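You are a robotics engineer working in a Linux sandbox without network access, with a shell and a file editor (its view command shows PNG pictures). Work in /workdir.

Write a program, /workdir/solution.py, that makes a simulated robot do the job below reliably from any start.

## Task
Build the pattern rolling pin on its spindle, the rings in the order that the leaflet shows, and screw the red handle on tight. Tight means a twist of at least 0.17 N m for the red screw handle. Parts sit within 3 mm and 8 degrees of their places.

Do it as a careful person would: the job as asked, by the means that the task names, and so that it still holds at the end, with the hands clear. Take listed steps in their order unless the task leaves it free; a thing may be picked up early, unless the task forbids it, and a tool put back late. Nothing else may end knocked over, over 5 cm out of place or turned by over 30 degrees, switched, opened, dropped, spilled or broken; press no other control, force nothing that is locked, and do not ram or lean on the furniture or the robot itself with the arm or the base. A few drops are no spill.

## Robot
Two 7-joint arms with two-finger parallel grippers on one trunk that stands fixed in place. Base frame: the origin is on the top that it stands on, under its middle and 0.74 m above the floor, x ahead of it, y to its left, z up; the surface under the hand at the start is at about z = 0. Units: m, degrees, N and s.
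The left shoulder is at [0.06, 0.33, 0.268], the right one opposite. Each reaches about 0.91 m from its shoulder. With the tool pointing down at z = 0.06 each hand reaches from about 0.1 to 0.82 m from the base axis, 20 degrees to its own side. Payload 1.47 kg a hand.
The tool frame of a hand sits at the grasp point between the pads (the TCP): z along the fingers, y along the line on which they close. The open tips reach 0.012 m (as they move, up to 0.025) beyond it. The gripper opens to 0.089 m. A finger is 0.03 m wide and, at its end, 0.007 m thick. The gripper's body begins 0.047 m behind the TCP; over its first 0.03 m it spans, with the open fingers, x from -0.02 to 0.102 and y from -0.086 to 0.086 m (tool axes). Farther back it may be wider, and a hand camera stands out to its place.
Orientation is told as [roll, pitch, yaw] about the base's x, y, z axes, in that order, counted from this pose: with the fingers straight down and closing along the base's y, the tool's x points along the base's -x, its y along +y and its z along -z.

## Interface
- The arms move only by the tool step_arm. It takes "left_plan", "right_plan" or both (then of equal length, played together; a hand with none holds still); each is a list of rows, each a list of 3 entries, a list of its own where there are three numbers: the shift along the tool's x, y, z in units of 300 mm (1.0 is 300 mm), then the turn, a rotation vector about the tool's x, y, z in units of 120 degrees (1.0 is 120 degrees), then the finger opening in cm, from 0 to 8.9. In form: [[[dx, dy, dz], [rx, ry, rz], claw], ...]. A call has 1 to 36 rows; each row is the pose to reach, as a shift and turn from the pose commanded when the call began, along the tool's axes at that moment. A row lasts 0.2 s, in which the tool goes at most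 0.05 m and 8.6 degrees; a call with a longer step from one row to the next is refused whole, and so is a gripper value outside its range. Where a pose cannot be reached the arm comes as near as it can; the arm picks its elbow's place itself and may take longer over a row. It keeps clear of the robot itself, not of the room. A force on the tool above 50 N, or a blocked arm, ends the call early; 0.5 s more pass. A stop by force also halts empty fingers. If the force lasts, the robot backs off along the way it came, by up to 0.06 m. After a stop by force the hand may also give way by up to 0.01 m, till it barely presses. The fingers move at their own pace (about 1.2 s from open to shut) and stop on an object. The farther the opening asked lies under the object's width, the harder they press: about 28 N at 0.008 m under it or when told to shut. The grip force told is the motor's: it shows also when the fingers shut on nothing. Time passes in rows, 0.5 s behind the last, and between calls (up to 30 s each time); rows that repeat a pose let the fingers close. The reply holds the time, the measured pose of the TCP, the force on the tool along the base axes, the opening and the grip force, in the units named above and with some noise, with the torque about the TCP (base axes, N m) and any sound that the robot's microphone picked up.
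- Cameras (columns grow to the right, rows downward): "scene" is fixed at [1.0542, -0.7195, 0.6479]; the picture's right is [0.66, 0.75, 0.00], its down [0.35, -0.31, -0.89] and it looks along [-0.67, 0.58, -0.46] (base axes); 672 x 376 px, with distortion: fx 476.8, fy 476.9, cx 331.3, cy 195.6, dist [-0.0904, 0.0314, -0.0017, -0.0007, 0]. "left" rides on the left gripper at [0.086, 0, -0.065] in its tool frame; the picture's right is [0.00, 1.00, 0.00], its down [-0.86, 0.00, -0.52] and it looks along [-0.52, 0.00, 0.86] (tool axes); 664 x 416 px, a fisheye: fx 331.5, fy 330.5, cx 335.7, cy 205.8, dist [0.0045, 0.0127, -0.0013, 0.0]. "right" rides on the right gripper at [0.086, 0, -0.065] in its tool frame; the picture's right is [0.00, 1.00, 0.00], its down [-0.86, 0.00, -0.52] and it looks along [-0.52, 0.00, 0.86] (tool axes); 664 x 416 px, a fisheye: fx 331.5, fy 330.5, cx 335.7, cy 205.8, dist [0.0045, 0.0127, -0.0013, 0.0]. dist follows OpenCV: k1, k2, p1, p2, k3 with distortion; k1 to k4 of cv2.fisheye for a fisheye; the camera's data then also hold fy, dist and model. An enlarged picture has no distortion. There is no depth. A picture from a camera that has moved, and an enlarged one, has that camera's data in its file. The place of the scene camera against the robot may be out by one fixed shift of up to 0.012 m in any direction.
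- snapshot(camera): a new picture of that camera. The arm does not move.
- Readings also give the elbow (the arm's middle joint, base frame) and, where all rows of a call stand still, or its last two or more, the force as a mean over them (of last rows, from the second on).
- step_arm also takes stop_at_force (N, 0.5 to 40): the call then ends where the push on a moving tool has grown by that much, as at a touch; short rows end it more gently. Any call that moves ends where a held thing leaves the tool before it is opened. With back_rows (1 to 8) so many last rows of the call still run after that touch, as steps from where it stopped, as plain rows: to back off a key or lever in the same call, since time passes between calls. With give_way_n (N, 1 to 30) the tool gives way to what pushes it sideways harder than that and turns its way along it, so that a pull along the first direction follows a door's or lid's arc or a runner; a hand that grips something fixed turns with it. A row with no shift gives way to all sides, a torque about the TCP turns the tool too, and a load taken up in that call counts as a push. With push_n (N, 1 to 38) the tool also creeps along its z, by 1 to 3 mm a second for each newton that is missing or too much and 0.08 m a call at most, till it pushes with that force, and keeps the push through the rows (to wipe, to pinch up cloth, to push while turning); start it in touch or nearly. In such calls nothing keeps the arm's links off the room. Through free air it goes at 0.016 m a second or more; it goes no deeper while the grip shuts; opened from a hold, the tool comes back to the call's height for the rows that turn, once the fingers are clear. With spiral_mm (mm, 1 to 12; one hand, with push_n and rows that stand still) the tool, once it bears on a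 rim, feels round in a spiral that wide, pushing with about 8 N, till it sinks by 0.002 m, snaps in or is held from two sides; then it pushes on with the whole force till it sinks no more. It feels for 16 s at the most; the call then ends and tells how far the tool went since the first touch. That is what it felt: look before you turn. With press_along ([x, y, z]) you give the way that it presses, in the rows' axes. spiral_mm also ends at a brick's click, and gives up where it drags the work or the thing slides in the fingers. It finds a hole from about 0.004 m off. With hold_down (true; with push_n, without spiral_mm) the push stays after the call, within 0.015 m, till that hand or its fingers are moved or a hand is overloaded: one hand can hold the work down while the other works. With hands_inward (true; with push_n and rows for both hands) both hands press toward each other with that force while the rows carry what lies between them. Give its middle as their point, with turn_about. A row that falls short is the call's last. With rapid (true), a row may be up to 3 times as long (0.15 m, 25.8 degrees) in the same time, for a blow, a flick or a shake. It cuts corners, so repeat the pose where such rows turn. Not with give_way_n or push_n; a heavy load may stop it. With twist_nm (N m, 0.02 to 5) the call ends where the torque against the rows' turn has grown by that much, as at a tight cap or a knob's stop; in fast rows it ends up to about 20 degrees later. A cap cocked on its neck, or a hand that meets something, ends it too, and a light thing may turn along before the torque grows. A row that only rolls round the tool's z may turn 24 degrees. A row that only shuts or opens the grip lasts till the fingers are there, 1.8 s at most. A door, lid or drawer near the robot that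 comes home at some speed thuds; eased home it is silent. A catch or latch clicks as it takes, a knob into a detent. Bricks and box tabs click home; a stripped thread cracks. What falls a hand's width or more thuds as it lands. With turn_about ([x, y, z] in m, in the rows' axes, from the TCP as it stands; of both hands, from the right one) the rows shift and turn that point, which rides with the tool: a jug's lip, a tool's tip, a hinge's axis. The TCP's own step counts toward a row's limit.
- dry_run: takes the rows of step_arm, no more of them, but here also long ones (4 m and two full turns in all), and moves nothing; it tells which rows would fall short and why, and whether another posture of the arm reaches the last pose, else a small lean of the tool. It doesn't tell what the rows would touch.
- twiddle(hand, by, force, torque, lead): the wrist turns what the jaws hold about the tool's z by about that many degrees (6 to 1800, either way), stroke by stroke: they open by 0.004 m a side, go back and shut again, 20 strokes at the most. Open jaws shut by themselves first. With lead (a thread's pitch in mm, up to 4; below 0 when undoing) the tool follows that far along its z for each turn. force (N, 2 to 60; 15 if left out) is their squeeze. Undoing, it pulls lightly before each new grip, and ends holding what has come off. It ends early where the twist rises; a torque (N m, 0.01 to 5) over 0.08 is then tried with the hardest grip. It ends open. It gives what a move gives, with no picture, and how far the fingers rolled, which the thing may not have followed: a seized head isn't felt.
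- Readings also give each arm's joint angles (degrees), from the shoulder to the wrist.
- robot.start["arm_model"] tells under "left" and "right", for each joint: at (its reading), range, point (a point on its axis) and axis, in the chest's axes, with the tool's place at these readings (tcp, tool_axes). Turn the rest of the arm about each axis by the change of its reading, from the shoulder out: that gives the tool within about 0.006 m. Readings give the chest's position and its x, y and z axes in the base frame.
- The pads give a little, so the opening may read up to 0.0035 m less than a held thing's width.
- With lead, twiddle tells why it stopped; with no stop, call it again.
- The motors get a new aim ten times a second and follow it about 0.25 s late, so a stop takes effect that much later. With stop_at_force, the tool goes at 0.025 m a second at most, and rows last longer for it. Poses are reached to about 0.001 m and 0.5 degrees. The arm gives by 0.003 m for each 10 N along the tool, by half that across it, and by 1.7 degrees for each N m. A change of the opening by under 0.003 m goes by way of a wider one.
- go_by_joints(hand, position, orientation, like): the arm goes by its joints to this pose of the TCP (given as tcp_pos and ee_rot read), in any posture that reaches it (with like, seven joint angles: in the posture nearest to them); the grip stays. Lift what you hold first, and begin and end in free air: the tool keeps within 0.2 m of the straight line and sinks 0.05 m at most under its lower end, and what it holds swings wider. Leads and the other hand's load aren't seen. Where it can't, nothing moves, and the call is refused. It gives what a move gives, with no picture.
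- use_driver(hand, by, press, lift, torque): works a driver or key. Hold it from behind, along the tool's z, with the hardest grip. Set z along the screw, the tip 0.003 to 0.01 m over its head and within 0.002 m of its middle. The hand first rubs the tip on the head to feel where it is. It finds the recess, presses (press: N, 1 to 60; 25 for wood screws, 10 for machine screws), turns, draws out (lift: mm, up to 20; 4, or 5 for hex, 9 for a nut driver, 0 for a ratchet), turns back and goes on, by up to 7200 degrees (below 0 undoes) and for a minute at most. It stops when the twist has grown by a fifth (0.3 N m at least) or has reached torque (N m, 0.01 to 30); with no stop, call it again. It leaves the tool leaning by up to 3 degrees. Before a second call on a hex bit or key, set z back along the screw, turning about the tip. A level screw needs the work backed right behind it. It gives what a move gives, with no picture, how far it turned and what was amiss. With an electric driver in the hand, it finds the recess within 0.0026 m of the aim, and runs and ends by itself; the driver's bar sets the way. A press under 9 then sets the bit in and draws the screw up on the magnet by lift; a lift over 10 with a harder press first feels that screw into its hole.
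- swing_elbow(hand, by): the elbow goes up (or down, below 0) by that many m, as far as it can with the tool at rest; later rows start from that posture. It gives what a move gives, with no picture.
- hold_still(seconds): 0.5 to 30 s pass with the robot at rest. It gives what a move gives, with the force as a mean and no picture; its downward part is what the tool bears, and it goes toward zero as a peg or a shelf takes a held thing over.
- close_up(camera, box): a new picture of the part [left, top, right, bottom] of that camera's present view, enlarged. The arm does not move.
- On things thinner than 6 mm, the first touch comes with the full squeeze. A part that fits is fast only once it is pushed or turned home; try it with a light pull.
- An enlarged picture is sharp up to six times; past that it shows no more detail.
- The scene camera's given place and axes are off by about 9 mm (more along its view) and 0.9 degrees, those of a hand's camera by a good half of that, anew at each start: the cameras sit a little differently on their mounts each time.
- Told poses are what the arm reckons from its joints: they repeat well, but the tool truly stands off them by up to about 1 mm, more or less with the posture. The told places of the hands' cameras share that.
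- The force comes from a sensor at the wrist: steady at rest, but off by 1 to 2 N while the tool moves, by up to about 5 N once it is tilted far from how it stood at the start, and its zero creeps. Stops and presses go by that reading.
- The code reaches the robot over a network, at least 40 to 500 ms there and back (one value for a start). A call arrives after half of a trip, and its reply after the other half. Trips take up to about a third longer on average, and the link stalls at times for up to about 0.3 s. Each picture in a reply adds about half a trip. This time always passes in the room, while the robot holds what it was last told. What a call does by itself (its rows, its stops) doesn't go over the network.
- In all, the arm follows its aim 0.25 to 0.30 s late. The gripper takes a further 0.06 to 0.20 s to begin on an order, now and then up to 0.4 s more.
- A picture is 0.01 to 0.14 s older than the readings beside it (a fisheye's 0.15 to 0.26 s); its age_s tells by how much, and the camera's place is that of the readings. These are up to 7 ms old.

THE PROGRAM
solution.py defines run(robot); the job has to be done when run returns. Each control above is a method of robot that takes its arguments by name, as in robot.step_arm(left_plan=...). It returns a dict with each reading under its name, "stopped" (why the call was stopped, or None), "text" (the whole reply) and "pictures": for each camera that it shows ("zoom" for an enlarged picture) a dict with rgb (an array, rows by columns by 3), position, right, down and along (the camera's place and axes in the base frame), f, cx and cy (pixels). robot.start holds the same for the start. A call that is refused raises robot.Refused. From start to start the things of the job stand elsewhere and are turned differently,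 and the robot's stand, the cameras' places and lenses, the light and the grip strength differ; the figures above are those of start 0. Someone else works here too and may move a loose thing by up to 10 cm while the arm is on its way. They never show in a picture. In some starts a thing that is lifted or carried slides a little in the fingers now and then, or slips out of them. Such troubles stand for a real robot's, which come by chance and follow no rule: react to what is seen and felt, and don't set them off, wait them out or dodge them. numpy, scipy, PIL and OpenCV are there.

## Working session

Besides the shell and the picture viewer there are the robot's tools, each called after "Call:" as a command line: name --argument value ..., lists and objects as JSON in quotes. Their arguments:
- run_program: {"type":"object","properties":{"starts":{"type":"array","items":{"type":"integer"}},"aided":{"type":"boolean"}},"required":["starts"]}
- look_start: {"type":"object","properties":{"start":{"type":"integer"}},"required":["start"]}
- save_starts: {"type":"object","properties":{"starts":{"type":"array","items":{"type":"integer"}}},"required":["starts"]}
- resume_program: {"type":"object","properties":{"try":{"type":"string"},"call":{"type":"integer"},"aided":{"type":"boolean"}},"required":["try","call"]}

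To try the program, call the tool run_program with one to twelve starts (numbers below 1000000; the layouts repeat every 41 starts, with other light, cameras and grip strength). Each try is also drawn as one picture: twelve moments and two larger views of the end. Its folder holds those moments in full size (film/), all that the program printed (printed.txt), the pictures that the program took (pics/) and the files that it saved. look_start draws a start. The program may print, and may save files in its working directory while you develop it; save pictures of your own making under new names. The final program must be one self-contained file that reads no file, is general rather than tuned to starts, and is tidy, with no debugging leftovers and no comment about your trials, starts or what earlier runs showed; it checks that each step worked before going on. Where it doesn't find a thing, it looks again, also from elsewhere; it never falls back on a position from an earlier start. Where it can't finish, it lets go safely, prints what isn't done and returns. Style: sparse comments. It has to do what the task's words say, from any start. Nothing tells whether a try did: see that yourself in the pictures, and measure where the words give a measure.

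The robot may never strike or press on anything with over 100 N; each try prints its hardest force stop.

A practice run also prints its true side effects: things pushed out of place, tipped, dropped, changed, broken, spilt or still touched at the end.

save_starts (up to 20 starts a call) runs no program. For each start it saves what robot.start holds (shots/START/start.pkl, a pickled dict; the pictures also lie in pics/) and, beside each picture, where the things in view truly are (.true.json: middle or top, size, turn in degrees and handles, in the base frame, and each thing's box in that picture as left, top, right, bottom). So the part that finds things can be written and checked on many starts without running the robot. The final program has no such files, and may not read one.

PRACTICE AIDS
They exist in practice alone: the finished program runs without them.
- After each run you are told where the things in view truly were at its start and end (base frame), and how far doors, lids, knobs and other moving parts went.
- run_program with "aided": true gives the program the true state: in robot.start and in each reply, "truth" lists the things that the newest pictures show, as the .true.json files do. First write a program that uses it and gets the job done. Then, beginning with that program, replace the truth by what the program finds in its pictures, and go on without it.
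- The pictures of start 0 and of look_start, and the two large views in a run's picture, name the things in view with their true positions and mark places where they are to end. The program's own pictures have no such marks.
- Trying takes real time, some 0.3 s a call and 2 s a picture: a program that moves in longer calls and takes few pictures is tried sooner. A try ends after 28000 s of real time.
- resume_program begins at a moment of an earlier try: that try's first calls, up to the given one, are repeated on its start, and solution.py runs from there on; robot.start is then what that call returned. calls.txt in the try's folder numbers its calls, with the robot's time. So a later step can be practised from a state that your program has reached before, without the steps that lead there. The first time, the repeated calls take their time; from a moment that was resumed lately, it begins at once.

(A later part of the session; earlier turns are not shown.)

```bash
cd /workdir; cat src/a_head.py src/b_body.py
```

```text
"""Builds the pattern rolling pin: reads the leaflet, threads the parts on the spindle, screws the handle on."""
from collections import Counter
from contextlib import suppress
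from functools import cached_property

import cv2
import numpy as np
from scipy import ndimage, optimize
from scipy.spatial.transform import Rotation

UP = np.array([0.0, 0.0, 1.0])
TOOL_DOWN = np.diag([-1.0, 1.0, -1.0])

RINGS = ("green", "yellow", "red", "blue", "brown")
KIT = Counter(RINGS + ("spacer",) * 4 + ("disc", "handle"))
SIZES = {"spacer": (0.018, 0.010), "disc": (0.024, 0.010), "handle": (0.012, 0.055)}  # radius, height
SIZES.update({ring: (0.0275, 0.018) for ring in RINGS})
HOLE, CORE_RADIUS = 0.0128, 0.0214
PLATE, BLOCK = (0.06, 0.045, 0.0115), (0.0327, 0.0327, 0.053)  # half length, half width, top
FOOT_Z, SHOULDER_Z, TIP_Z = 0.0765, 0.2165, 0.233
THREAD_PITCH, TIGHT = 0.00125, 0.3
SHEET_WIDTH, SHEET_LENGTH, SHEET_LEAN, SHEET_DEPTH = 0.42, 0.297, np.radians(62.6), 0.193
TABLE_COLOUR = np.array([112, 149, 140], np.float32)

PALM, PAD_HALF_WIDTH, WIDE, HOVER = 0.047, 0.016, 0.089, 0.06
TOPPLING = np.radians(55)  # a ring that is let go at this slant falls flat


class Trouble(Exception):
    """A step did not work; it may be tried again."""


class Refusal(Trouble):
    """The robot would not carry out a call."""


class Stuck(Exception):
    """The job cannot be finished."""


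# ---------------------------------------------------------------- geometry

def first(items):
    return items[0]


def turn(axis, angle):
    angle = np.asarray(angle, float)
    i, j = {"x": (1, 2), "y": (2, 0), "z": (0, 1)}[axis]
    R = np.zeros(angle.shape + (3, 3))
    R[..., 3 - i - j, 3 - i - j] = 1
    R[..., i, i] = R[..., j, j] = np.cos(angle)
    R[..., j, i], R[..., i, j] = np.sin(angle), -np.sin(angle)
    return R


def tool_axes(yaw, tilt=0.0):
    """The fingers point down; a tilt above zero raises the camera's side."""
    return turn("z", yaw) @ TOOL_DOWN @ turn("y", tilt)


def norm(v):
    return np.linalg.norm(v, axis=-1)


def distances(A, B):
    square = (A * A).sum(-1)[..., None] + (B * B).sum(-1)[..., None, :] - 2 * A @ np.swapaxes(B, -1, -2)
    return np.sqrt(np.maximum(square, 0))


def unit(v):
    return v / (norm(v)[..., None] + 1e-12)


def wrap(angle, period=2 * np.pi):
    return (angle + period / 2) % period - period / 2


def at(xy, z):
    return np.array([xy[0], xy[1], z], float)


def heading(angle):
    return np.stack([np.cos(angle), np.sin(angle), np.zeros_like(angle)], -1)


def steps(first, last, step):
    """Angles in degrees from first to last, as radians."""
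    return np.radians(np.arange(first, last + step / 2, step))


def grid(*axes):
    return np.stack(np.meshgrid(*axes, indexing="ij"), -1)


def spread(reach, step):
    return np.arange(-round(reach / step), round(reach / step) + 1) * step


def outside(*gaps):
    """Signed distance from a solid, given the gaps along its perpendicular directions."""
    return np.sqrt(sum(np.maximum(g, 0) ** 2 for g in gaps)) + np.minimum(np.max(gaps, axis=0), 0)


def from_post(P, xy, radius, top):
    return outside(np.hypot(P[..., 0] - xy[0], P[..., 1] - xy[1]) - radius, P[..., 2] - top)


def from_box(P, middle, axes, half):
    return outside(*np.moveaxis(np.abs((P - middle) @ axes) - half, -1, 0))


def from_rod(P, a, b, radius):
    a, way = np.array(a), np.subtract(b, a)
    along = np.clip((P - a) @ way / (way @ way), 0, 1)
    return norm(P - a - along[..., None] * way) - radius


# ---------------------------------------------------------------- the robot's body and the room

def beads(radius, *corners):
    points = [corners[0]]
    for a, b in zip(corners, corners[1:]):
        points += list(np.linspace(a, b, int(np.ceil(norm(np.subtract(b, a)) / 0.04)) + 1)[1:])
    return np.array([(*p, radius) for p in points])


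LINK_BALLS = [
    np.r_[beads(0.062, (0, 0, -0.235)), beads(0.050, (0, 0, -0.19), (0, 0, 0), (0, 0.03, 0))],
    beads(0.048, (0, 0.075, 0), (0, 0.075, 0.11), (0, 0, 0.13), (0, 0, 0.19)),
    beads(0.048, (0, 0, 0.22), (0.0525, 0, 0.293), (0.0525, -0.03, 0.293)),
    beads(0.046, (0, -0.075, 0), (-0.0775, -0.075, 0.07), (-0.0775, 0, 0.08), (-0.0775, 0, 0.2)),
    beads(0.038, (0, 0, -0.14), (0, -0.055, -0.06), (0, -0.055, 0)),
    beads(0.042, (0, 0, 0), (-0.076, 0, 0), (-0.076, 0, 0.097)),
]


def finger_reach(width):
    """How far the fingertips stand beyond the TCP; the linkage pushes them out as it shuts."""
    return np.sqrt(0.0547 ** 2 - (width / 2 - 0.0095) ** 2) - 0.030


def hand_balls(width):
    tip, y = finger_reach(width), width / 2
    balls = [(0.092, 0, -0.077, 0.022), (0.06, 0, -0.105, 0.012), (0, 0, -0.074, 0.028)]
    for s in (-1, 1):
        balls += [(x, s * (y + 0.004), tip - 0.004, 0.004) for x in (-0.012, 0, 0.012)]
        balls += [(x, s * (y + 0.007), tip - z, 0.009) for x in (-0.007, 0.007) for z in (0.016, 0.03)]
        balls += [(0, s * (y + 0.016), tip - 0.048, 0.018), (0, s * (y + 0.028), tip - 0.068, 0.016),
                  (0, s * 0.025, -0.074, 0.029), (0, s * 0.018, -0.11, 0.037), (0, s * 0.048, -0.155, 0.013),
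                  (-0.051, s * 0.012, -0.083, 0.019), (-0.051, s * 0.012, -0.108, 0.019)]
    return np.array(balls)


class Kinematics:
    def __init__(self, model, chest):
        self.limits = np.radians(model["range"])
        points, axes = np.array(model["point"] + [model["tcp"]]), unit(np.array(model["axis"]))
        for i in range(6, -1, -1):
            back = Rotation.from_rotvec(-axes[i] * np.radians(model["at"][i])).as_matrix()
            points[i + 1:] = (points[i + 1:] - points[i]) @ back.T + points[i]
            axes[i + 1:] = axes[i + 1:] @ back.T
        self.sign = np.sign(axes.sum(1))
        self.shoulder = points[0] + chest
        self.upper, self.fore, self.wrist, self.tool = np.diff(points[[0, 3, 4, 6, 7]], axis=0) * [1, 0, 1]

    def frames(self, q):
        q, R, axes = q * self.sign, np.eye(3), []
        for i, axis in enumerate("zyzyzyz"):
            R = R @ turn(axis, q[..., i])
            axes.append(R)
        elbow = self.shoulder + axes[2] @ self.upper
        wrist = elbow + axes[3] @ self.fore
        tcp = wrist + axes[5] @ self.wrist + axes[6] @ self.tool
        axes[6] = axes[6] * [-1, -1, 1]
        return [self.shoulder] * 3 + [elbow, wrist, wrist, tcp], axes

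    def pose(self, q):
        origins, axes = self.frames(q)
        return origins[6], axes[6]

    def balls(self, q, hand):
        """Middles, radii and link numbers of the balls that cover the arm."""
        groups = [g * [1, self.sign[0], 1, 1] for g in LINK_BALLS] + [hand]
        middles = [o[..., None, :] + g[:, :3] @ np.swapaxes(R, -1, -2) for g, o, R in zip(groups, *self.frames(q))]
        links = np.repeat(np.arange(7), [len(g) for g in groups])
        return np.concatenate(middles, -2), np.concatenate(groups)[:, 3], links

    def solve(self, p, R, q7=steps(-165, 165, 3)):
        """All postures that reach a pose, for the given angles of the last joint."""
        R7, q7 = R * [-1, -1, 1], np.asarray(q7) * self.sign[6]
        R6 = R7 @ turn("z", -q7)
        span = p - R7 @ self.tool - R6 @ self.wrist - self.shoulder
        a, b = norm(self.upper), norm(self.fore)
        found = []
        with np.errstate(invalid="ignore"):
            q4 = np.arccos((norm(span) ** 2 - a * a - b * b) / (2 * a * b))
            q4 += np.arctan2(*self.upper[::2]) - np.arctan2(*self.fore[::2])
            span4, span6 = self.upper @ turn("y", q4) + self.fore, np.einsum("nji,nj->ni", R6, span)
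            roll = np.arcsin(-span6[:, 1] / span4[:, 0])
            for q5 in (roll, np.pi - roll):
                q6 = np.arctan2(span4[:, 0] * np.cos(q5), span4[:, 2]) - np.arctan2(span6[:, 0], span6[:, 2])
                R3 = R6 @ turn("y", -q6) @ turn("z", -q5) @ turn("y", -q4)
                for s in (1, -1):
                    q1, q3 = np.arctan2(s * R3[:, 1, 2], s * R3[:, 0, 2]), np.arctan2(s * R3[:, 2, 1], -s * R3[:, 2, 0])
                    found.append(np.c_[q1, s * np.arccos(np.clip(R3[:, 2, 2], -1, 1)), q3, q4, q5, q6, q7])
        q = wrap(np.concatenate(found) * self.sign)
        return q[self.slack(q) > np.radians(6)]

    def slack(self, q):
        return np.minimum(q - self.limits[:, 0], self.limits[:, 1] - q).min(-1)

    def follow(self, q, p, R):
        """The posture for a nearby pose that changes q least, or None."""
        found = self.solve(p, R, q[6] + np.r_[steps(-60, 60, 1), steps(-1, 1, 0.05)])
        if not len(found):
            return None
        best = found[norm(found - q).argmin()]
        return best if np.abs(best - q).max() < 1.0 else None


class Part:
    """A loose part; its z axis points away from the face that goes down on the spindle."""

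    def __init__(self, kind, xy, yaw=0.0, pitch=0.0, floor=0.0):
        self.kind, self.xy, self.yaw, self.pitch, self.floor = kind, np.array(xy[:2], float), yaw, pitch, floor
        self.radius, self.height = SIZES[kind]

    @property
    def lying(self):
        return abs(np.sin(self.pitch)) > 0.5

    @property
    def on_edge(self):
        return self.lying and self.kind != "handle"

    @property
    def span(self):
        """Its width between the pads."""
        return self.height if self.on_edge else 2 * self.radius

    @property
    def middle(self):
        return at(self.xy, self.floor + (self.radius if self.lying else self.height / 2))

    @property
    def axes(self):
        return turn("z", self.yaw) @ turn("y", self.pitch)

    def distance(self, P):
        if self.kind == "handle" or self.on_edge:
            return from_box(P, self.middle, self.axes, (self.radius, self.radius, self.height / 2))
        return from_post(P, self.xy, self.radius, self.floor + self.height)


class Spindle:
    def __init__(self, xy, yaw):
        self.xy, self.yaw, self.level = np.array(xy[:2], float), yaw, FOOT_Z

    def distance(self, P):
        foot, axes = at(self.xy, 0), turn("z", self.yaw)
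        handle = self.level > TIP_Z
        return np.min([from_post(P, self.xy, 0.017 if handle else 0.009, max(TIP_Z, self.level)),
                       from_post(P, self.xy, 0.028, min(self.level, SHOULDER_Z)),
                       from_box(P, foot, axes, BLOCK), from_box(P, foot, axes, PLATE)], axis=0)


class Room:
    def __init__(self):
        self.spindle = self.leaflet = self.wall = None
        self.parts = []

    def from_leaflet(self, P):
        x, y, z = np.moveaxis((P - at(self.leaflet, 0)) @ turn("z", self.leaflet[2]), -1, 0)
        face, top = z * np.cos(SHEET_LEAN) - y * np.sin(SHEET_LEAN), SHEET_LENGTH * np.sin(SHEET_LEAN)
        return outside(np.abs(x) - SHEET_WIDTH / 2, np.max([face, z - top, y - SHEET_DEPTH], axis=0))

    @staticmethod
    def from_mast(P):
        return np.min([from_post(P, (0, 0), 0.057, 0.07), from_box(P, (-0.015, 0, 0.085), np.eye(3), (0.088, 0.027, 0.012)),
                       from_rod(P, (0, 0, 0.1), (-0.1, 0, 0.9), 0.033),
                       from_box(P, (-0.08, 0, 1.0), np.eye(3), (0.14, 0.12, 0.16))], axis=0)

    def gap(self, P, radii=0.0, skip=()):
        """Free room round balls at P, beyond a margin that suits each obstacle."""
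        gaps = [self.from_mast(P)]
        if self.spindle and self.spindle not in skip:
            gaps.append(self.spindle.distance(P) - 0.003)
        if self.leaflet is not None:
            gaps += [self.from_leaflet(P) - 0.012, self.wall[1] - P @ self.wall[0] - 0.012]
        gap = np.min(gaps, axis=0)
        low = P[..., 2] < 0.15
        for part in self.parts:
            if part not in skip:
                gap[low] = np.minimum(gap[low], part.distance(P[low]) - 0.002)
        return gap - radii

    def hides(self, eye, P):
        """Whether the mast, the leaflet or the spindle stands between the eye and points near the table."""
        ray = P[..., None, :] + (eye - P)[..., None, :] * np.linspace(0.03, 0.9, 30)[:, None]
        hidden = self.from_mast(ray) < 0
        if self.leaflet is not None:
            hidden |= self.from_leaflet(ray) < -0.005
        if self.spindle:
            hidden |= self.spindle.distance(ray) < 0
        return hidden.any(-1)

    def floor(self, xy):
        return PLATE[2] if self.spindle and self.spindle.distance(at(xy, 0)) < 0 else 0.0
```

```bash
cd /workdir; cat src/i_job.py
```

```text
# ---------------------------------------------------------------- looking about

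class Lookout:
    def __init__(self, robot):
        self.robot, self.room, self.survey = robot, Room(), Survey()
        self.hands = left, right = [Hand(robot, name, self.room, self.survey) for name in ("left", "right")]
        left.other, right.other = right, left
        self.builder, self.needed = right, KIT.copy()
        self.sought = None  # a kind of part that may have rolled on to its edge
        self.table = np.zeros(GROUND.shape[:2], bool)
        self.focus = np.array([0.35, 0.0])

    def get_bearings(self):
        """Finds the leaflet and the wall before an arm goes anywhere."""
        room, hand = self.room, self.builder
        scene, *views = (View(self.robot.start["pictures"][name]) for name in ("scene", "left", "right"))
        for roll in steps(-135, 135, 90):
            leaflet, score = find_leaflet([scene, *views])
            if score > 1.0:
                break
            hand.travel(np.r_[hand.q[:6], roll])
            views.append(hand.snapshot())
        self.table = find_table(views)
        if score <= 1.0 or not self.table.any():
            raise Stuck("the leaflet is not to be seen")
        room.leaflet, room.wall = leaflet, find_wall(self.table, leaflet)
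        self.builder = min(self.hands, key=lambda h: h.kin.shoulder @ room.wall[0] + 0.2 * (h is not hand))
        guess = next((pose for pose in map(find_spindle, [*views, scene]) if pose is not None), None)
        self.focus = self.focus if guess is None else guess[:2]

    def send(self, hand, posture):
        """Sends a hand to a posture, once the other arm has made way for that and for the stretch below it."""
        busy = hand.kin.balls(posture, hand.body(WIDE))[0][::3]
        busy = np.r_[busy, busy - 0.08 * UP]
        places = [part.xy for part in self.room.parts] + list(self.focus + circle(0.2, 8)[0][:, :2])
        if hand.other.parked:
            busy = np.r_[busy, hand.kin.balls(hand.q, hand.body())[0][::3]]
        try:
            hand.other.park(busy, places)
        except Trouble:
            hand.park(hand.other.kin.balls(hand.other.q, hand.other.body())[0][::3], [hand.other.p])
            hand.other.park(busy, places)
        hand.travel(posture)

    def go_to_best(self, hand, options, **limits):
        """Goes to the first pose of the best option; gives its label."""
        found = hand.choose(options, skip=(hand.other,), **limits)
        if not found:
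            raise Trouble(f"the {hand.name} arm reaches none of the poses")
        self.send(hand, found[1])
        return found[2]

    def identify(self, hand, view, point, solid):
        """The part that a picture shows about a point; one that is known already is given as it is."""
        room, distance, measure = self.room, norm(point - view.eye), measure_solid if solid else measure_holed
        leeway = 0.003 + 0.012 * distance if self.survey.settled(hand.camera) else 0.028
        fellows = [p for p in room.parts if solid == (p.kind if p.kind == "handle" or p.on_edge else None)]
        known = min(fellows, key=lambda p: norm(p.xy - view.onto(point, p.middle[2])[:2]), default=None)
        missing = self.needed - Counter(p.kind for p in room.parts)
        if distance < 0.25:
            part = measure(view, point, room, solid)
        elif known and norm(known.xy - view.onto(point, known.middle[2])[:2]) < 0.028:
            part = measure(view, point, room, known.kind)
        elif distance < 1.7 * view.eye[2] and (missing[solid] if solid else missing):
            view = hand.close_up(point + circle(0.06, 8)[0])
            part = measure(view, point, room, solid)
        else:
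            part = None
        if part is None or not self.needed[part.kind]:
            return None
        top = part.middle + (not solid) * part.height / 2 * UP
        if known and (known.kind, known.pitch) == (part.kind, part.pitch) and norm(known.xy - part.xy) < leeway:
            known.yaw += wrap(part.yaw - known.yaw, np.pi if part.lying else np.pi / 2)
            part = known
        else:
            room.parts = [p for p in room.parts if norm(p.xy - part.xy) > 0.028 and (p.kind != part.kind or KIT[p.kind] > 1)]
            room.parts.append(part)
        self.survey.add(hand.camera, view, part, top, 3 if solid else 1)
        return part

    def observe(self, hand):
        """Brings the room up to date with what a hand's camera shows; gives the view and the parts in it."""
        room, view = self.room, hand.snapshot()
        if room.spindle is None:
            pose = find_spindle(view)
            room.spindle = None if pose is None else Spindle(pose, pose[2])
        for part in list(room.parts):
            face = part.middle + circle(0.004 if part.kind == "handle" or part.on_edge else 0.013, 12)[0]
            if self.survey.settled(hand.camera) and is_table(view.sample(face)).all() and not room.hides(view.eye, face).any():
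                room.parts.remove(part)
        seen = []
        for solid in dict.fromkeys([None, self.sought, "handle"]):
            if solid in (None, "handle") or self.needed[solid] > sum(p.kind == solid and not p.on_edge for p in room.parts):
                for point in spot_parts(view, solid):
                    sight = view.onto(point, np.array([0.014, 0.03, 0.045]))
                    taken = any(part.distance(sight).min() < 0.005 for part in seen)
                    if not taken and not room.hides(view.eye, sight[1 if solid else 0]):
                        seen += filter(None, [self.identify(hand, view, point, solid)])
        self.survey.adjust()
        self.table |= find_table([view])
        return view, seen

    def search(self, content, focus, reach):
        """Looks from ever new places round the focus until it is content."""
        interest = np.exp(-(norm(GROUND - at(focus, 0)) / reach) ** 2) + 0.01
        interest *= (self.room.from_leaflet(GROUND + 0.01 * UP) > 0) & (GROUND @ self.room.wall[0] < self.room.wall[1])
        tcps = grid(np.arange(0.1, 0.75, 0.08), spread(0.5, 0.1), [0.36, 0.46]).reshape(-1, 3)
        for hand in [self.builder] * 6 + [self.builder.other] * 3:
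            if content():
                return True
            cells, worth = GROUND[::3, ::3], ndimage.uniform_filter(interest, 3)[::3, ::3]
            cells, worth = cells[worth > 0.02 * worth.max()], worth[worth > 0.02 * worth.max()]
            steep = norm(cells - tcps[:, None]) < 1.45 * tcps[:, 2:]
            leans = [tool_axes(yaw, 0.25) for yaw in steps(0, 330, 30)]
            gains = np.array([(hand.covers(R, tcps, cells) & steep) @ worth for R in leans])
            try:
                self.go_to_best(hand, [(-8 * gains[i, j] / gains.max(), [(tcps[j], leans[i])], None)
                                       for i, j in zip(*np.nonzero(gains))], enough=20)
            except Trouble as trouble:
                print(f"Looking round: {trouble}.")
                continue
            view, _ = self.observe(hand)
            shown = hand.covers(hand.R, hand.p[None], GROUND.reshape(-1, 3)).reshape(interest.shape)
            shown &= norm(GROUND - hand.p) < 1.45 * hand.p[2]
            interest[shown] *= np.where(is_table(view.sample(GROUND[shown])), 0.03, 0.4)
        return content()

    def survey_spindle(self):
        """Looks at the spindle from several sides, which also shows how the camera sits."""
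        room = self.room
        if not self.search(lambda: room.spindle, self.focus, 0.35):
            raise Stuck("the spindle is not to be seen")
        spindle, yaws = room.spindle, []
        self.focus = spindle.xy
        over = [(0, [(at(spindle.xy, z), tool_axes(yaw)) for z in (0.33, 0.26, 0.19)], None) for yaw in steps(0, 270, 90)]
        if not self.builder.choose(over, skip=(spindle, self.builder.other)):
            self.builder = self.builder.other
        hand = self.builder
        for side in np.radians([0, 120, -120, 60, -60, 180]):
            options = [(abs(yaw - side), [(at(at(spindle.xy, 0) - 0.05 * heading(yaw), 0.31), tool_axes(yaw))], None)
                       for yaw in side + steps(-30, 30, 15)]
            try:
                self.go_to_best(hand, options)
            except Trouble as trouble:
                print(f"Looking at the spindle: {trouble}.")
                continue
            self.observe(hand)
            view = hand.close_up(at(spindle.xy, 0.02) + circle(0.1, 8)[0])
            pose = measure_spindle(view, np.r_[spindle.xy, spindle.yaw])
            if pose is not None:
                yaws.append(pose[2])
                self.survey.add(hand.camera, view, spindle, at(pose, PLATE[2] / 2))
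                self.survey.adjust()
                spindle.yaw = np.mean(yaws)
            if len(yaws) == 3:
                break
        if len(yaws) < 2:
            raise Stuck("the spindle cannot be measured")
        room.wall = find_wall(self.table, room.leaflet)

    def read_order(self):
        leaflet, hand = self.room.leaflet, self.builder
        sheet = placed(on_sheet(grid([-0.25, 0.25], [-0.03, 0.32]).reshape(-1, 2)), leaflet)
        panels = placed(on_sheet(step_places()), leaflet)
        facing = turn("z", leaflet[2]) @ [0, -np.sin(SHEET_LEAN), np.cos(SHEET_LEAN)]
        tcps = grid(np.arange(0.1, 0.85, 0.06), spread(0.48, 0.06), [0.32, 0.42]).reshape(-1, 3)
        squint = np.arccos(unit(tcps[:, None] - panels) @ facing).max(1)
        tried = []
        for _ in range(5):
            options = []
            for R in (tool_axes(leaflet[2] + yaw, tilt) for yaw in steps(30, 150, 20) for tilt in steps(-45, 0, 15)):
                for i in np.nonzero(hand.covers(R, tcps, panels).all(1) & (squint < 1.2))[0]:
                    penalty = 3 * squint[i] + 3 * norm(tcps[i] - panels).max() + 3 * sum(norm(tcps[i] - p) < 0.15 for p in tried)
                    options.append((penalty, [(tcps[i], R)], tcps[i]))
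            try:
                tried.append(self.go_to_best(hand, options, enough=20))
                order = read_leaflet(hand.close_up(sheet), leaflet)
            except Trouble as trouble:
                print(f"Reading the leaflet: {trouble}.")
                order = None
            order = order or read_leaflet(View(enlarge(self.robot, "scene", View(self.robot.start["pictures"]["scene"]), sheet)), leaflet)
            if order:
                return order
        raise Stuck("the leaflet cannot be read")
```

```bash
cd /workdir; cat src/j_build.py
```

```text
# ---------------------------------------------------------------- the job

def grips_for(part, tilts=(0.0,), shifts=(0.0,), step=10):
    step = 180 if part.lying else 90 if part.kind == "handle" else step
    return [(part.yaw + part.on_edge * np.pi / 2 + yaw, tilt, shift) for tilt in tilts for shift in shifts for yaw in steps(0, 360 - step, step)]


def righting_grips(part):
    """Grips on a fallen handle that lean so far that it can be set down a quarter turn nearer to upright."""
    ahead, back, shift = (52, -33, 0.008) if part.lying else (60, -40, 0)
    return [(part.yaw, np.radians(ahead), shift), (part.yaw + np.pi, np.radians(back), -shift)]


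class Job(Lookout):
    def grasp(self, hand, part, plan):
        _, posture, (grip, width) = plan
        hand.failed_grips.append((part.xy, grip[1]))
        self.send(hand, posture)
        hand.move(opening=max(width, 0.06))
        self.focus, aim, yaw = part.xy, part.xy, part.yaw
        if part not in self.observe(hand)[1] and (part not in self.room.parts or not hand.blind_to(part, hand.p, hand.R)):
            self.forget(part)
            if self.sought:
                self.observe(hand)
            hand.shunned.append(hand.q)
            raise Trouble("it is no longer where it was")
        if part.kind == "handle" or part.on_edge:
            grip = (grip[0] + part.yaw - yaw, *grip[1:])
        if hand.room_for(part, grip, width) < -0.001 or norm(part.xy - aim) > 0.012:
            raise Trouble("there is no room for the fingers")
        p, R = grip_pose(part, *grip)
        hand.move(p + HOVER * UP, R, width)
        hand.move(p, pace=0.01, stop_at_force=6)
        self.forget(part)
        if hand.p[2] > p[2] + 0.003:
            raise Trouble("the fingers met something")
        self.shut(hand, part)
        hand.failed_grips.pop()
        hand.move(hand.aim_p + HOVER * UP)

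    @staticmethod
    def shut(hand, part):
        hand.move(opening=part.span - 0.012, rest=1)
        if not -0.005 < hand.width - part.span < 0.004 + 0.004 * part.lying:
            raise Trouble("the fingers did not get it")
        hand.hold = Hold(part.kind, (part.middle, part.axes), (hand.p, hand.R))

    def forget(self, part):
        self.room.parts = [p for p in self.room.parts if p is not part]

    def let_go(self, hand):
        hand.hold = None
        hand.move(opening=hand.width + 0.018, rest=1)

    def withdraw(self, hand):
        """Raises a hand clear of the table and the spindle."""
        spindle = self.room.spindle
        on_spindle = spindle and norm(hand.p[:2] - spindle.xy) < 0.03
        z = max(TIP_Z, spindle.level) + (0.09 if hand.hold else 0.05) if on_spindle else 0.085
        if hand.p[2] < z - 0.005:
            hand.move(at(hand.aim_p, z))

    def bare_spots(self, hand):
        room, spots = self.room, []
        bare = GROUND[ndimage.binary_erosion(ndimage.binary_closing(self.table, iterations=4), iterations=7)][::3]
        free = np.minimum(room.gap(bare + 0.005 * UP), 0.08)
        cost = norm(bare - at(room.spindle.xy, 0)) + 0.5 * norm(bare - at(hand.p, 0)) - 8 * free
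        for spot in bare[free > 0.04][cost[free > 0.04].argsort()]:
            if len(spots) < 40 and all(norm(spot - other) > 0.05 for other in spots):
                spots.append(spot)
        return spots

    def plan_set_down(self, hand):
        """The (cost, posture above it, part) for a spot where the builder can take it up again; upright, if the grip allows."""
        hold, spots = hand.hold, self.bare_spots(hand)
        for pitch in (0.0, np.pi / 2 if hold.kind == "handle" else TOPPLING):
            for spot in spots:
                parts = [Part(hold.kind, spot, yaw, pitch) for yaw in steps(0, 340, 20)]
                options = [(0, descent(*hold.tool_pose(part.middle, part.axes)), part) for part in parts]
                options = [option for option in options if option[1][0][1][2, 2] < -0.4]
                fallen = pitch == np.pi / 2
                if fallen:
                    options = [option for option in options if self.builder.plan_grip(option[2], righting_grips(option[2]))]
                found = hand.choose(options, 18, width=hand.width + 0.018, skip=(hand.other,))
                upright = found and Part(hold.kind, spot, found[2].yaw)
                if found and (fallen or self.builder.plan_grip(upright, grips_for(upright, step=45))):
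                    return found
        raise Trouble("there is no free spot for it")

    def set_down(self, hand):
        _, posture, part = self.plan_set_down(hand)
        self.send(hand, posture)
        self.focus = part.xy
        hand.move(hand.aim_p - (HOVER + 0.006) * UP, pace=0.01, stop_at_force=4)
        self.let_go(hand)
        if part.on_edge:
            hand.move(hand.aim_p - 0.035 * hand.R[:, 2], pace=0.008)
            part = Part(part.kind, part.middle - 0.5 * part.radius * heading(part.yaw))
        self.room.parts.append(part)
        hand.move(hand.aim_p + HOVER * UP)

    def find_hole(self, part):
        """Looks at an end of the lying handle; gives the part with its axis pointing away from the threaded end."""
        options = []
        for swerve in steps(-40, 40, 20):
            for yaw in part.yaw + swerve + steps(0, 180, 180):
                options += [(abs(swerve) + abs(tilt) + 4 * z, [(at(part.middle - 0.7 * z * heading(yaw), z), tool_axes(yaw, tilt))], None)
                            for tilt in steps(-20, 20, 20) for z in (0.09, 0.14, 0.2)]
        options = [option for option in options if not self.builder.blind_to(part, *option[1][0])]
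        hand = next((h for h in (self.builder, self.builder.other) if h.choose(options, 1, skip=(h.other,))), self.builder)
        self.go_to_best(hand, options)
        hand.move(opening=WIDE)
        part = next((p for p in self.observe(hand)[1] if p.lying), None)
        if part is None:
            self.room.parts = [p for p in self.room.parts if not p.lying]
            raise Trouble("it does not lie where it seemed to")
        view = hand.close_up(part.middle + circle(0.05, 8)[0])
        side = np.sign((view.eye - part.middle) @ part.axes[:, 2])
        part.yaw += np.pi * (end_is_holed(view, part, side) == (side > 0))
        return part

    def shift(self, part):
        """Moves a part to a better spot, or rights it, with whichever hand and lean can get at it."""
        stages = [(grips_for(part, steps(0, 30, 15)), 0.009), (grips_for(part, np.radians([-20, -10, 40, 50])), 0.009),
                  (grips_for(part, steps(-30, 50, 10), (-0.007, 0, 0.007), 5), 0.005)]
        for grips, play in ([(righting_grips(part), 0.009)] if part.pitch and not part.on_edge else []) + stages:
            plans = [(hand.plan_grip(part, grips, play), hand) for hand in self.hands]
            plans = [(plan[0] + (hand is not self.builder), hand, plan) for plan, hand in plans if plan]
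            if plans:
                _, hand, plan = min(plans, key=first)
                self.grasp(hand, part, plan)
                self.set_down(hand)
                return True
        return False

    def make_room(self, order):
        """Moves the parts that the growing stack would shut in before their turn comes."""
        spindle = self.room.spindle
        levels = dict(zip(order, FOOT_Z + np.cumsum([0] + [SIZES[kind][1] for kind in order])))
        for part in [p for p in self.room.parts if norm(p.xy - spindle.xy) < 0.15]:
            spindle.level = levels[part.kind]
            shut_in = not self.builder.plan_grip(part, grips_for(part))
            spindle.level = FOOT_Z
            try:
                if shut_in and part in self.room.parts:
                    self.free_hands()
                    self.shift(part)
            except Trouble as trouble:
                print(f"Making room: {trouble}.")

    def pick(self, kind):
        """Gets a part of that kind into the builder's hand, with the fingers straight down."""
        room, hand = self.room, self.builder
        for _ in range(6):
            if not self.search(lambda: any(p.kind == kind for p in room.parts), self.focus, 0.15):
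                if self.sought:
                    raise Stuck(f"no {kind} part is to be seen")
                self.sought = kind
                continue
            parts = [p for p in room.parts if p.kind == kind]
            plans = [(hand.plan_grip(part, grips_for(part)), part) for part in parts if part.pitch == 0]
            plans = [(plan[0], part, plan) for plan, part in plans if plan]
            if plans:
                return self.grasp(hand, *min(plans, key=first)[1:])
            parts = [self.find_hole(part) if part.lying and not part.on_edge else part for part in parts]
            neighbours = [p for p in room.parts if p.kind != kind and norm(p.xy - parts[0].xy) < 0.11]
            if not any(map(self.shift, parts + sorted(neighbours, key=lambda p: norm(p.xy - parts[0].xy)))):
                break
        raise Trouble("no hand can get at it")

    def on_axis(self, bottom, yaw, offset=(0, 0)):
        """The tool's pose that has the held part in line with the spindle, with its lower face at a height."""
        hold = self.builder.hold
        return hold.tool_pose(at(self.room.spindle.xy + offset, bottom + SIZES[hold.kind][1] / 2), turn("z", yaw))

    def bottom(self):
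        hand = self.builder
        return hand.hold.part_pose(hand.p, hand.R)[0][2] - SIZES[hand.hold.kind][1] / 2

    def check_hold(self):
        hand = self.builder
        kind, (middle, axes) = hand.hold.kind, hand.hold.part_pose(hand.p, hand.R)
        view = hand.close_up(middle + grid(*[[-0.032, 0.032]] * 3).reshape(-1, 3))
        pose = measure_held(view, kind, middle, axes, hand.R[:, 1])
        if pose is None:
            raise Trouble("it does not sit in the fingers as it should")
        hand.hold = Hold(kind, pose, (hand.p, hand.R))
        if hand.hold.axes[2, 2] > -np.cos(0.3):
            raise Trouble("it has tipped in the fingers")

    def offer(self):
        """Brings the held part over the tip, its hole in line with the shaft; gives its yaw."""
        spindle = self.room.spindle
        options = [(0, [self.on_axis(z, yaw) for z in (0.262, 0.215, max(spindle.level, 0.17))], yaw)
                   for yaw in spindle.yaw + steps(0, 270, 90)]
        self.focus = spindle.xy
        return self.go_to_best(self.builder, options, width=self.builder.width + 0.018, touch=(spindle,))

    def lower_on_tip(self, yaw, depth, force):
        """Lowers the held part until it touches or is at a depth; where it meets the tip, it tries beside that."""
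        hand = self.builder
        for offset in [(0, 0), *circle(0.0015, 5)[0][:, :2], *circle(0.003, 7)[0][:, :2]]:
            self.check_hold()
            hand.move(*self.on_axis(TIP_Z + 0.006, yaw, offset))
            for push, pace in ((force, 0.008), (1.7 * force, 0.002)):
                hand.move(*self.on_axis(depth(), yaw, offset), pace=pace, stop_at_force=push)
                if self.bottom() < TIP_Z - 0.005:
                    return
            hand.move(*self.on_axis(TIP_Z + 0.015, yaw, offset))
        raise Trouble("its hole does not find the tip")

    def thread(self):
        hand, spindle = self.builder, self.room.spindle

        def depth():
            below_tcp = hand.p[2] - self.bottom()
            return max(spindle.level - 0.003, TIP_Z + 0.004 - PALM - below_tcp)

        yaw = self.offer()
        self.lower_on_tip(yaw, depth, 6)
        for twist in np.radians([0, 7, -7, 14, -14, 25, -25, 38, -38]):
            if self.bottom() < max(spindle.level + 0.0035, depth() + 0.004):
                self.let_go(hand)
                return self.withdraw(hand)
            hand.move(*self.on_axis(SHOULDER_Z + 0.004, yaw + twist))
            hand.move(*self.on_axis(depth(), yaw + twist), pace=0.008, stop_at_force=6)
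        raise Trouble("it does not go on to the square shaft")

    def look_at_stack(self, kind, seat):
        """The part of that kind on top of the stack, or None if three looks do not show it; and the view of it."""
        hand, spindle = self.builder, self.room.spindle
        shaft = np.concatenate([at(spindle.xy, z) + circle(0.04, 8)[0] for z in (seat, TIP_Z + SIZES[kind][1])])
        spans = [(seat - 0.002, seat + 0.002), (seat, TIP_Z)][kind == "handle":]
        for again in range(3):
            if again or norm(hand.p[:2] - spindle.xy) > 0.02:
                self.go_to_best(hand, [(0, [(at(spindle.xy, 0.33), tool_axes(hand.yaw + yaw))], None) for yaw in steps(50, 310, 20)])
            view = hand.close_up(shaft)
            part = next(filter(None, (measure_on_spindle(view, kind, spindle, *span) for span in spans)), None)
            if part:
                break
        return part, view

    def take_on_spindle(self, part):
        hand = self.builder
        p, R = grip_pose(part, part.yaw + (np.pi / 2) * round(wrap(hand.yaw - part.yaw) / (np.pi / 2)), 0.0, 0.0)
        hand.move(at(p, hand.aim_p[2]), R, 2 * part.radius + 0.018)
        if p[2] < TIP_Z + 0.004 - PALM or not hand.move(p, pace=0.01, stop_at_force=6):
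            raise Trouble("it is caught on the spindle, out of the fingers' reach")
        self.shut(hand, part)

    def fit(self, kind):
        """Gets a ring, a spacer or the disc down on to the stack."""
        hand, spindle, offered, threaded = self.builder, self.room.spindle, False, False
        for attempt in range(14):
            if attempt == 4:
                self.sought = kind
            try:
                self.free_hands()
                part, view = self.look_at_stack(kind, spindle.level) if offered else (None, None)
                if part and part.floor < spindle.level + 0.004:
                    self.survey.add(hand.camera, view, spindle, view.onto(part.middle, spindle.level + part.height / 2))
                    self.survey.adjust()
                    spindle.level += part.height
                    return
                if part:
                    self.take_on_spindle(part)
                    threaded = False
                    self.withdraw(hand)
                elif threaded:
                    raise Trouble("it cannot be made out on the stack")
                else:
                    offered = False
                    self.pick(kind)
                    offered = True
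                self.thread()
                threaded = True
            except Trouble as trouble:
                print(f"The {kind} part: {trouble}.")
        raise Stuck(f"the {kind} part could not be fitted")

    def spin(self, by):
        """Turns the handle on its thread; gives the degrees that it went and whether the twist rose."""
        hand = self.builder
        hand.hold = None
        reply = hand.call("twiddle", hand=hand.name, by=by, lead=np.sign(by) * THREAD_PITCH * 1000, force=20, torque=TIGHT)
        hand.opening = hand.width
        return abs(reply.get("fingers rolled", 0)), bool(reply["stopped"])

    def screw(self):
        """Screws the handle home; where it binds before that, it is turned back and started anew."""
        hand, turns = self.builder, (self.bottom() - SHOULDER_Z) / THREAD_PITCH
        for _ in range(3):
            rolled, risen = 0, False
            while not risen and rolled < 360 * (turns + 3):
                went, risen = self.spin(1080)
                rolled += max(went, 90)
            if not risen or rolled > 360 * (turns - 2.5):
                break
            self.spin(-min(rolled + 180, 1800))
        tight = risen and self.test_twist()
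        self.let_go(hand)
        self.withdraw(hand)
        return tight

    def test_twist(self):
        """Whether the handle holds against a twist; the spindle is then eased back to the middle of its play."""
        hand = self.builder
        hand.move(at(self.room.spindle.xy, hand.p[2]), tool_axes(hand.yaw), rest=1)
        idle = hand.torque[2]
        hand.move(opening=0.005, rest=1)
        for _ in range(14):
            if hand.torque[2] - idle > 0.8 * TIGHT:
                hand.move(R=hand.aim_R @ turn("z", -np.radians(4.5)))
                return True
            hand.move(R=hand.aim_R @ turn("z", np.radians(1)), rest=1)
        return False

    def fasten(self):
        """Screws the handle on; once it has been turned it is never pulled, as the spindle would come with it."""
        spindle, offered, tight = self.room.spindle, False, False
        stacked = spindle.level
        for _ in range(12):
            try:
                self.free_hands()
                part = self.look_at_stack("handle", SHOULDER_Z)[0] if offered else None
                if part and tight and part.floor < SHOULDER_Z + 0.003:
                    return
                if part:
                    self.take_on_spindle(part)
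                else:
                    offered, spindle.level = False, stacked
                    self.pick("handle")
                    offered = True
                    self.lower_on_tip(self.offer(), lambda: SHOULDER_Z - 0.004, 4)
                spindle.level = TIP_Z + 0.047
                tight = self.screw()
            except Trouble as trouble:
                print(f"The handle: {trouble}.")
        raise Stuck("the handle could not be screwed on tight")

    def free_hands(self):
        for hand in self.hands:
            if not hand.parked:
                if not hand.hold and hand.opening < hand.width + 0.002 and hand.width < 0.05:
                    self.focus = hand.p[:2]
                    self.let_go(hand)
                self.withdraw(hand)
            if hand.hold:
                self.set_down(hand)

    def stand_clear(self):
        """Leaves the hands empty and away from the work; what cannot be set down elsewhere is lowered where it is."""
        for _ in range(3):
            try:
                self.free_hands()
                if self.room.spindle:
                    self.builder.park(at(self.room.spindle.xy, 0) + np.linspace(0, 0.3, 7)[:, None] * UP, [self.room.spindle.xy])
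                return
            except Trouble as trouble:
                print(f"Standing clear: {trouble}.")
        for hand in self.hands:
            with suppress(Trouble):
                if hand.hold:
                    hand.move(at(hand.p, 0), pace=0.02, stop_at_force=4)
                    self.let_go(hand)
                    hand.move(hand.aim_p + HOVER * UP)

    def build(self):
        self.get_bearings()
        self.survey_spindle()
        if not self.search(lambda: not KIT - Counter(p.kind for p in self.room.parts), self.room.spindle.xy, 0.35):
            print("Some parts have not been seen yet.")
        order = self.read_order()
        print("The leaflet's order:", ", ".join(order))
        self.make_room(order)
        for kind in order:
            self.fasten() if kind == "handle" else self.fit(kind)
            self.needed[kind] -= 1
            self.sought = None


def run(robot):
    job = Job(robot)
    try:
        job.build()
        print("The rolling pin is built and its handle is tight.")
    except Exception as reason:
        print(f"Not done: {reason}. Not fitted: {', '.join(job.needed.elements())}.")
    job.stand_clear()
```

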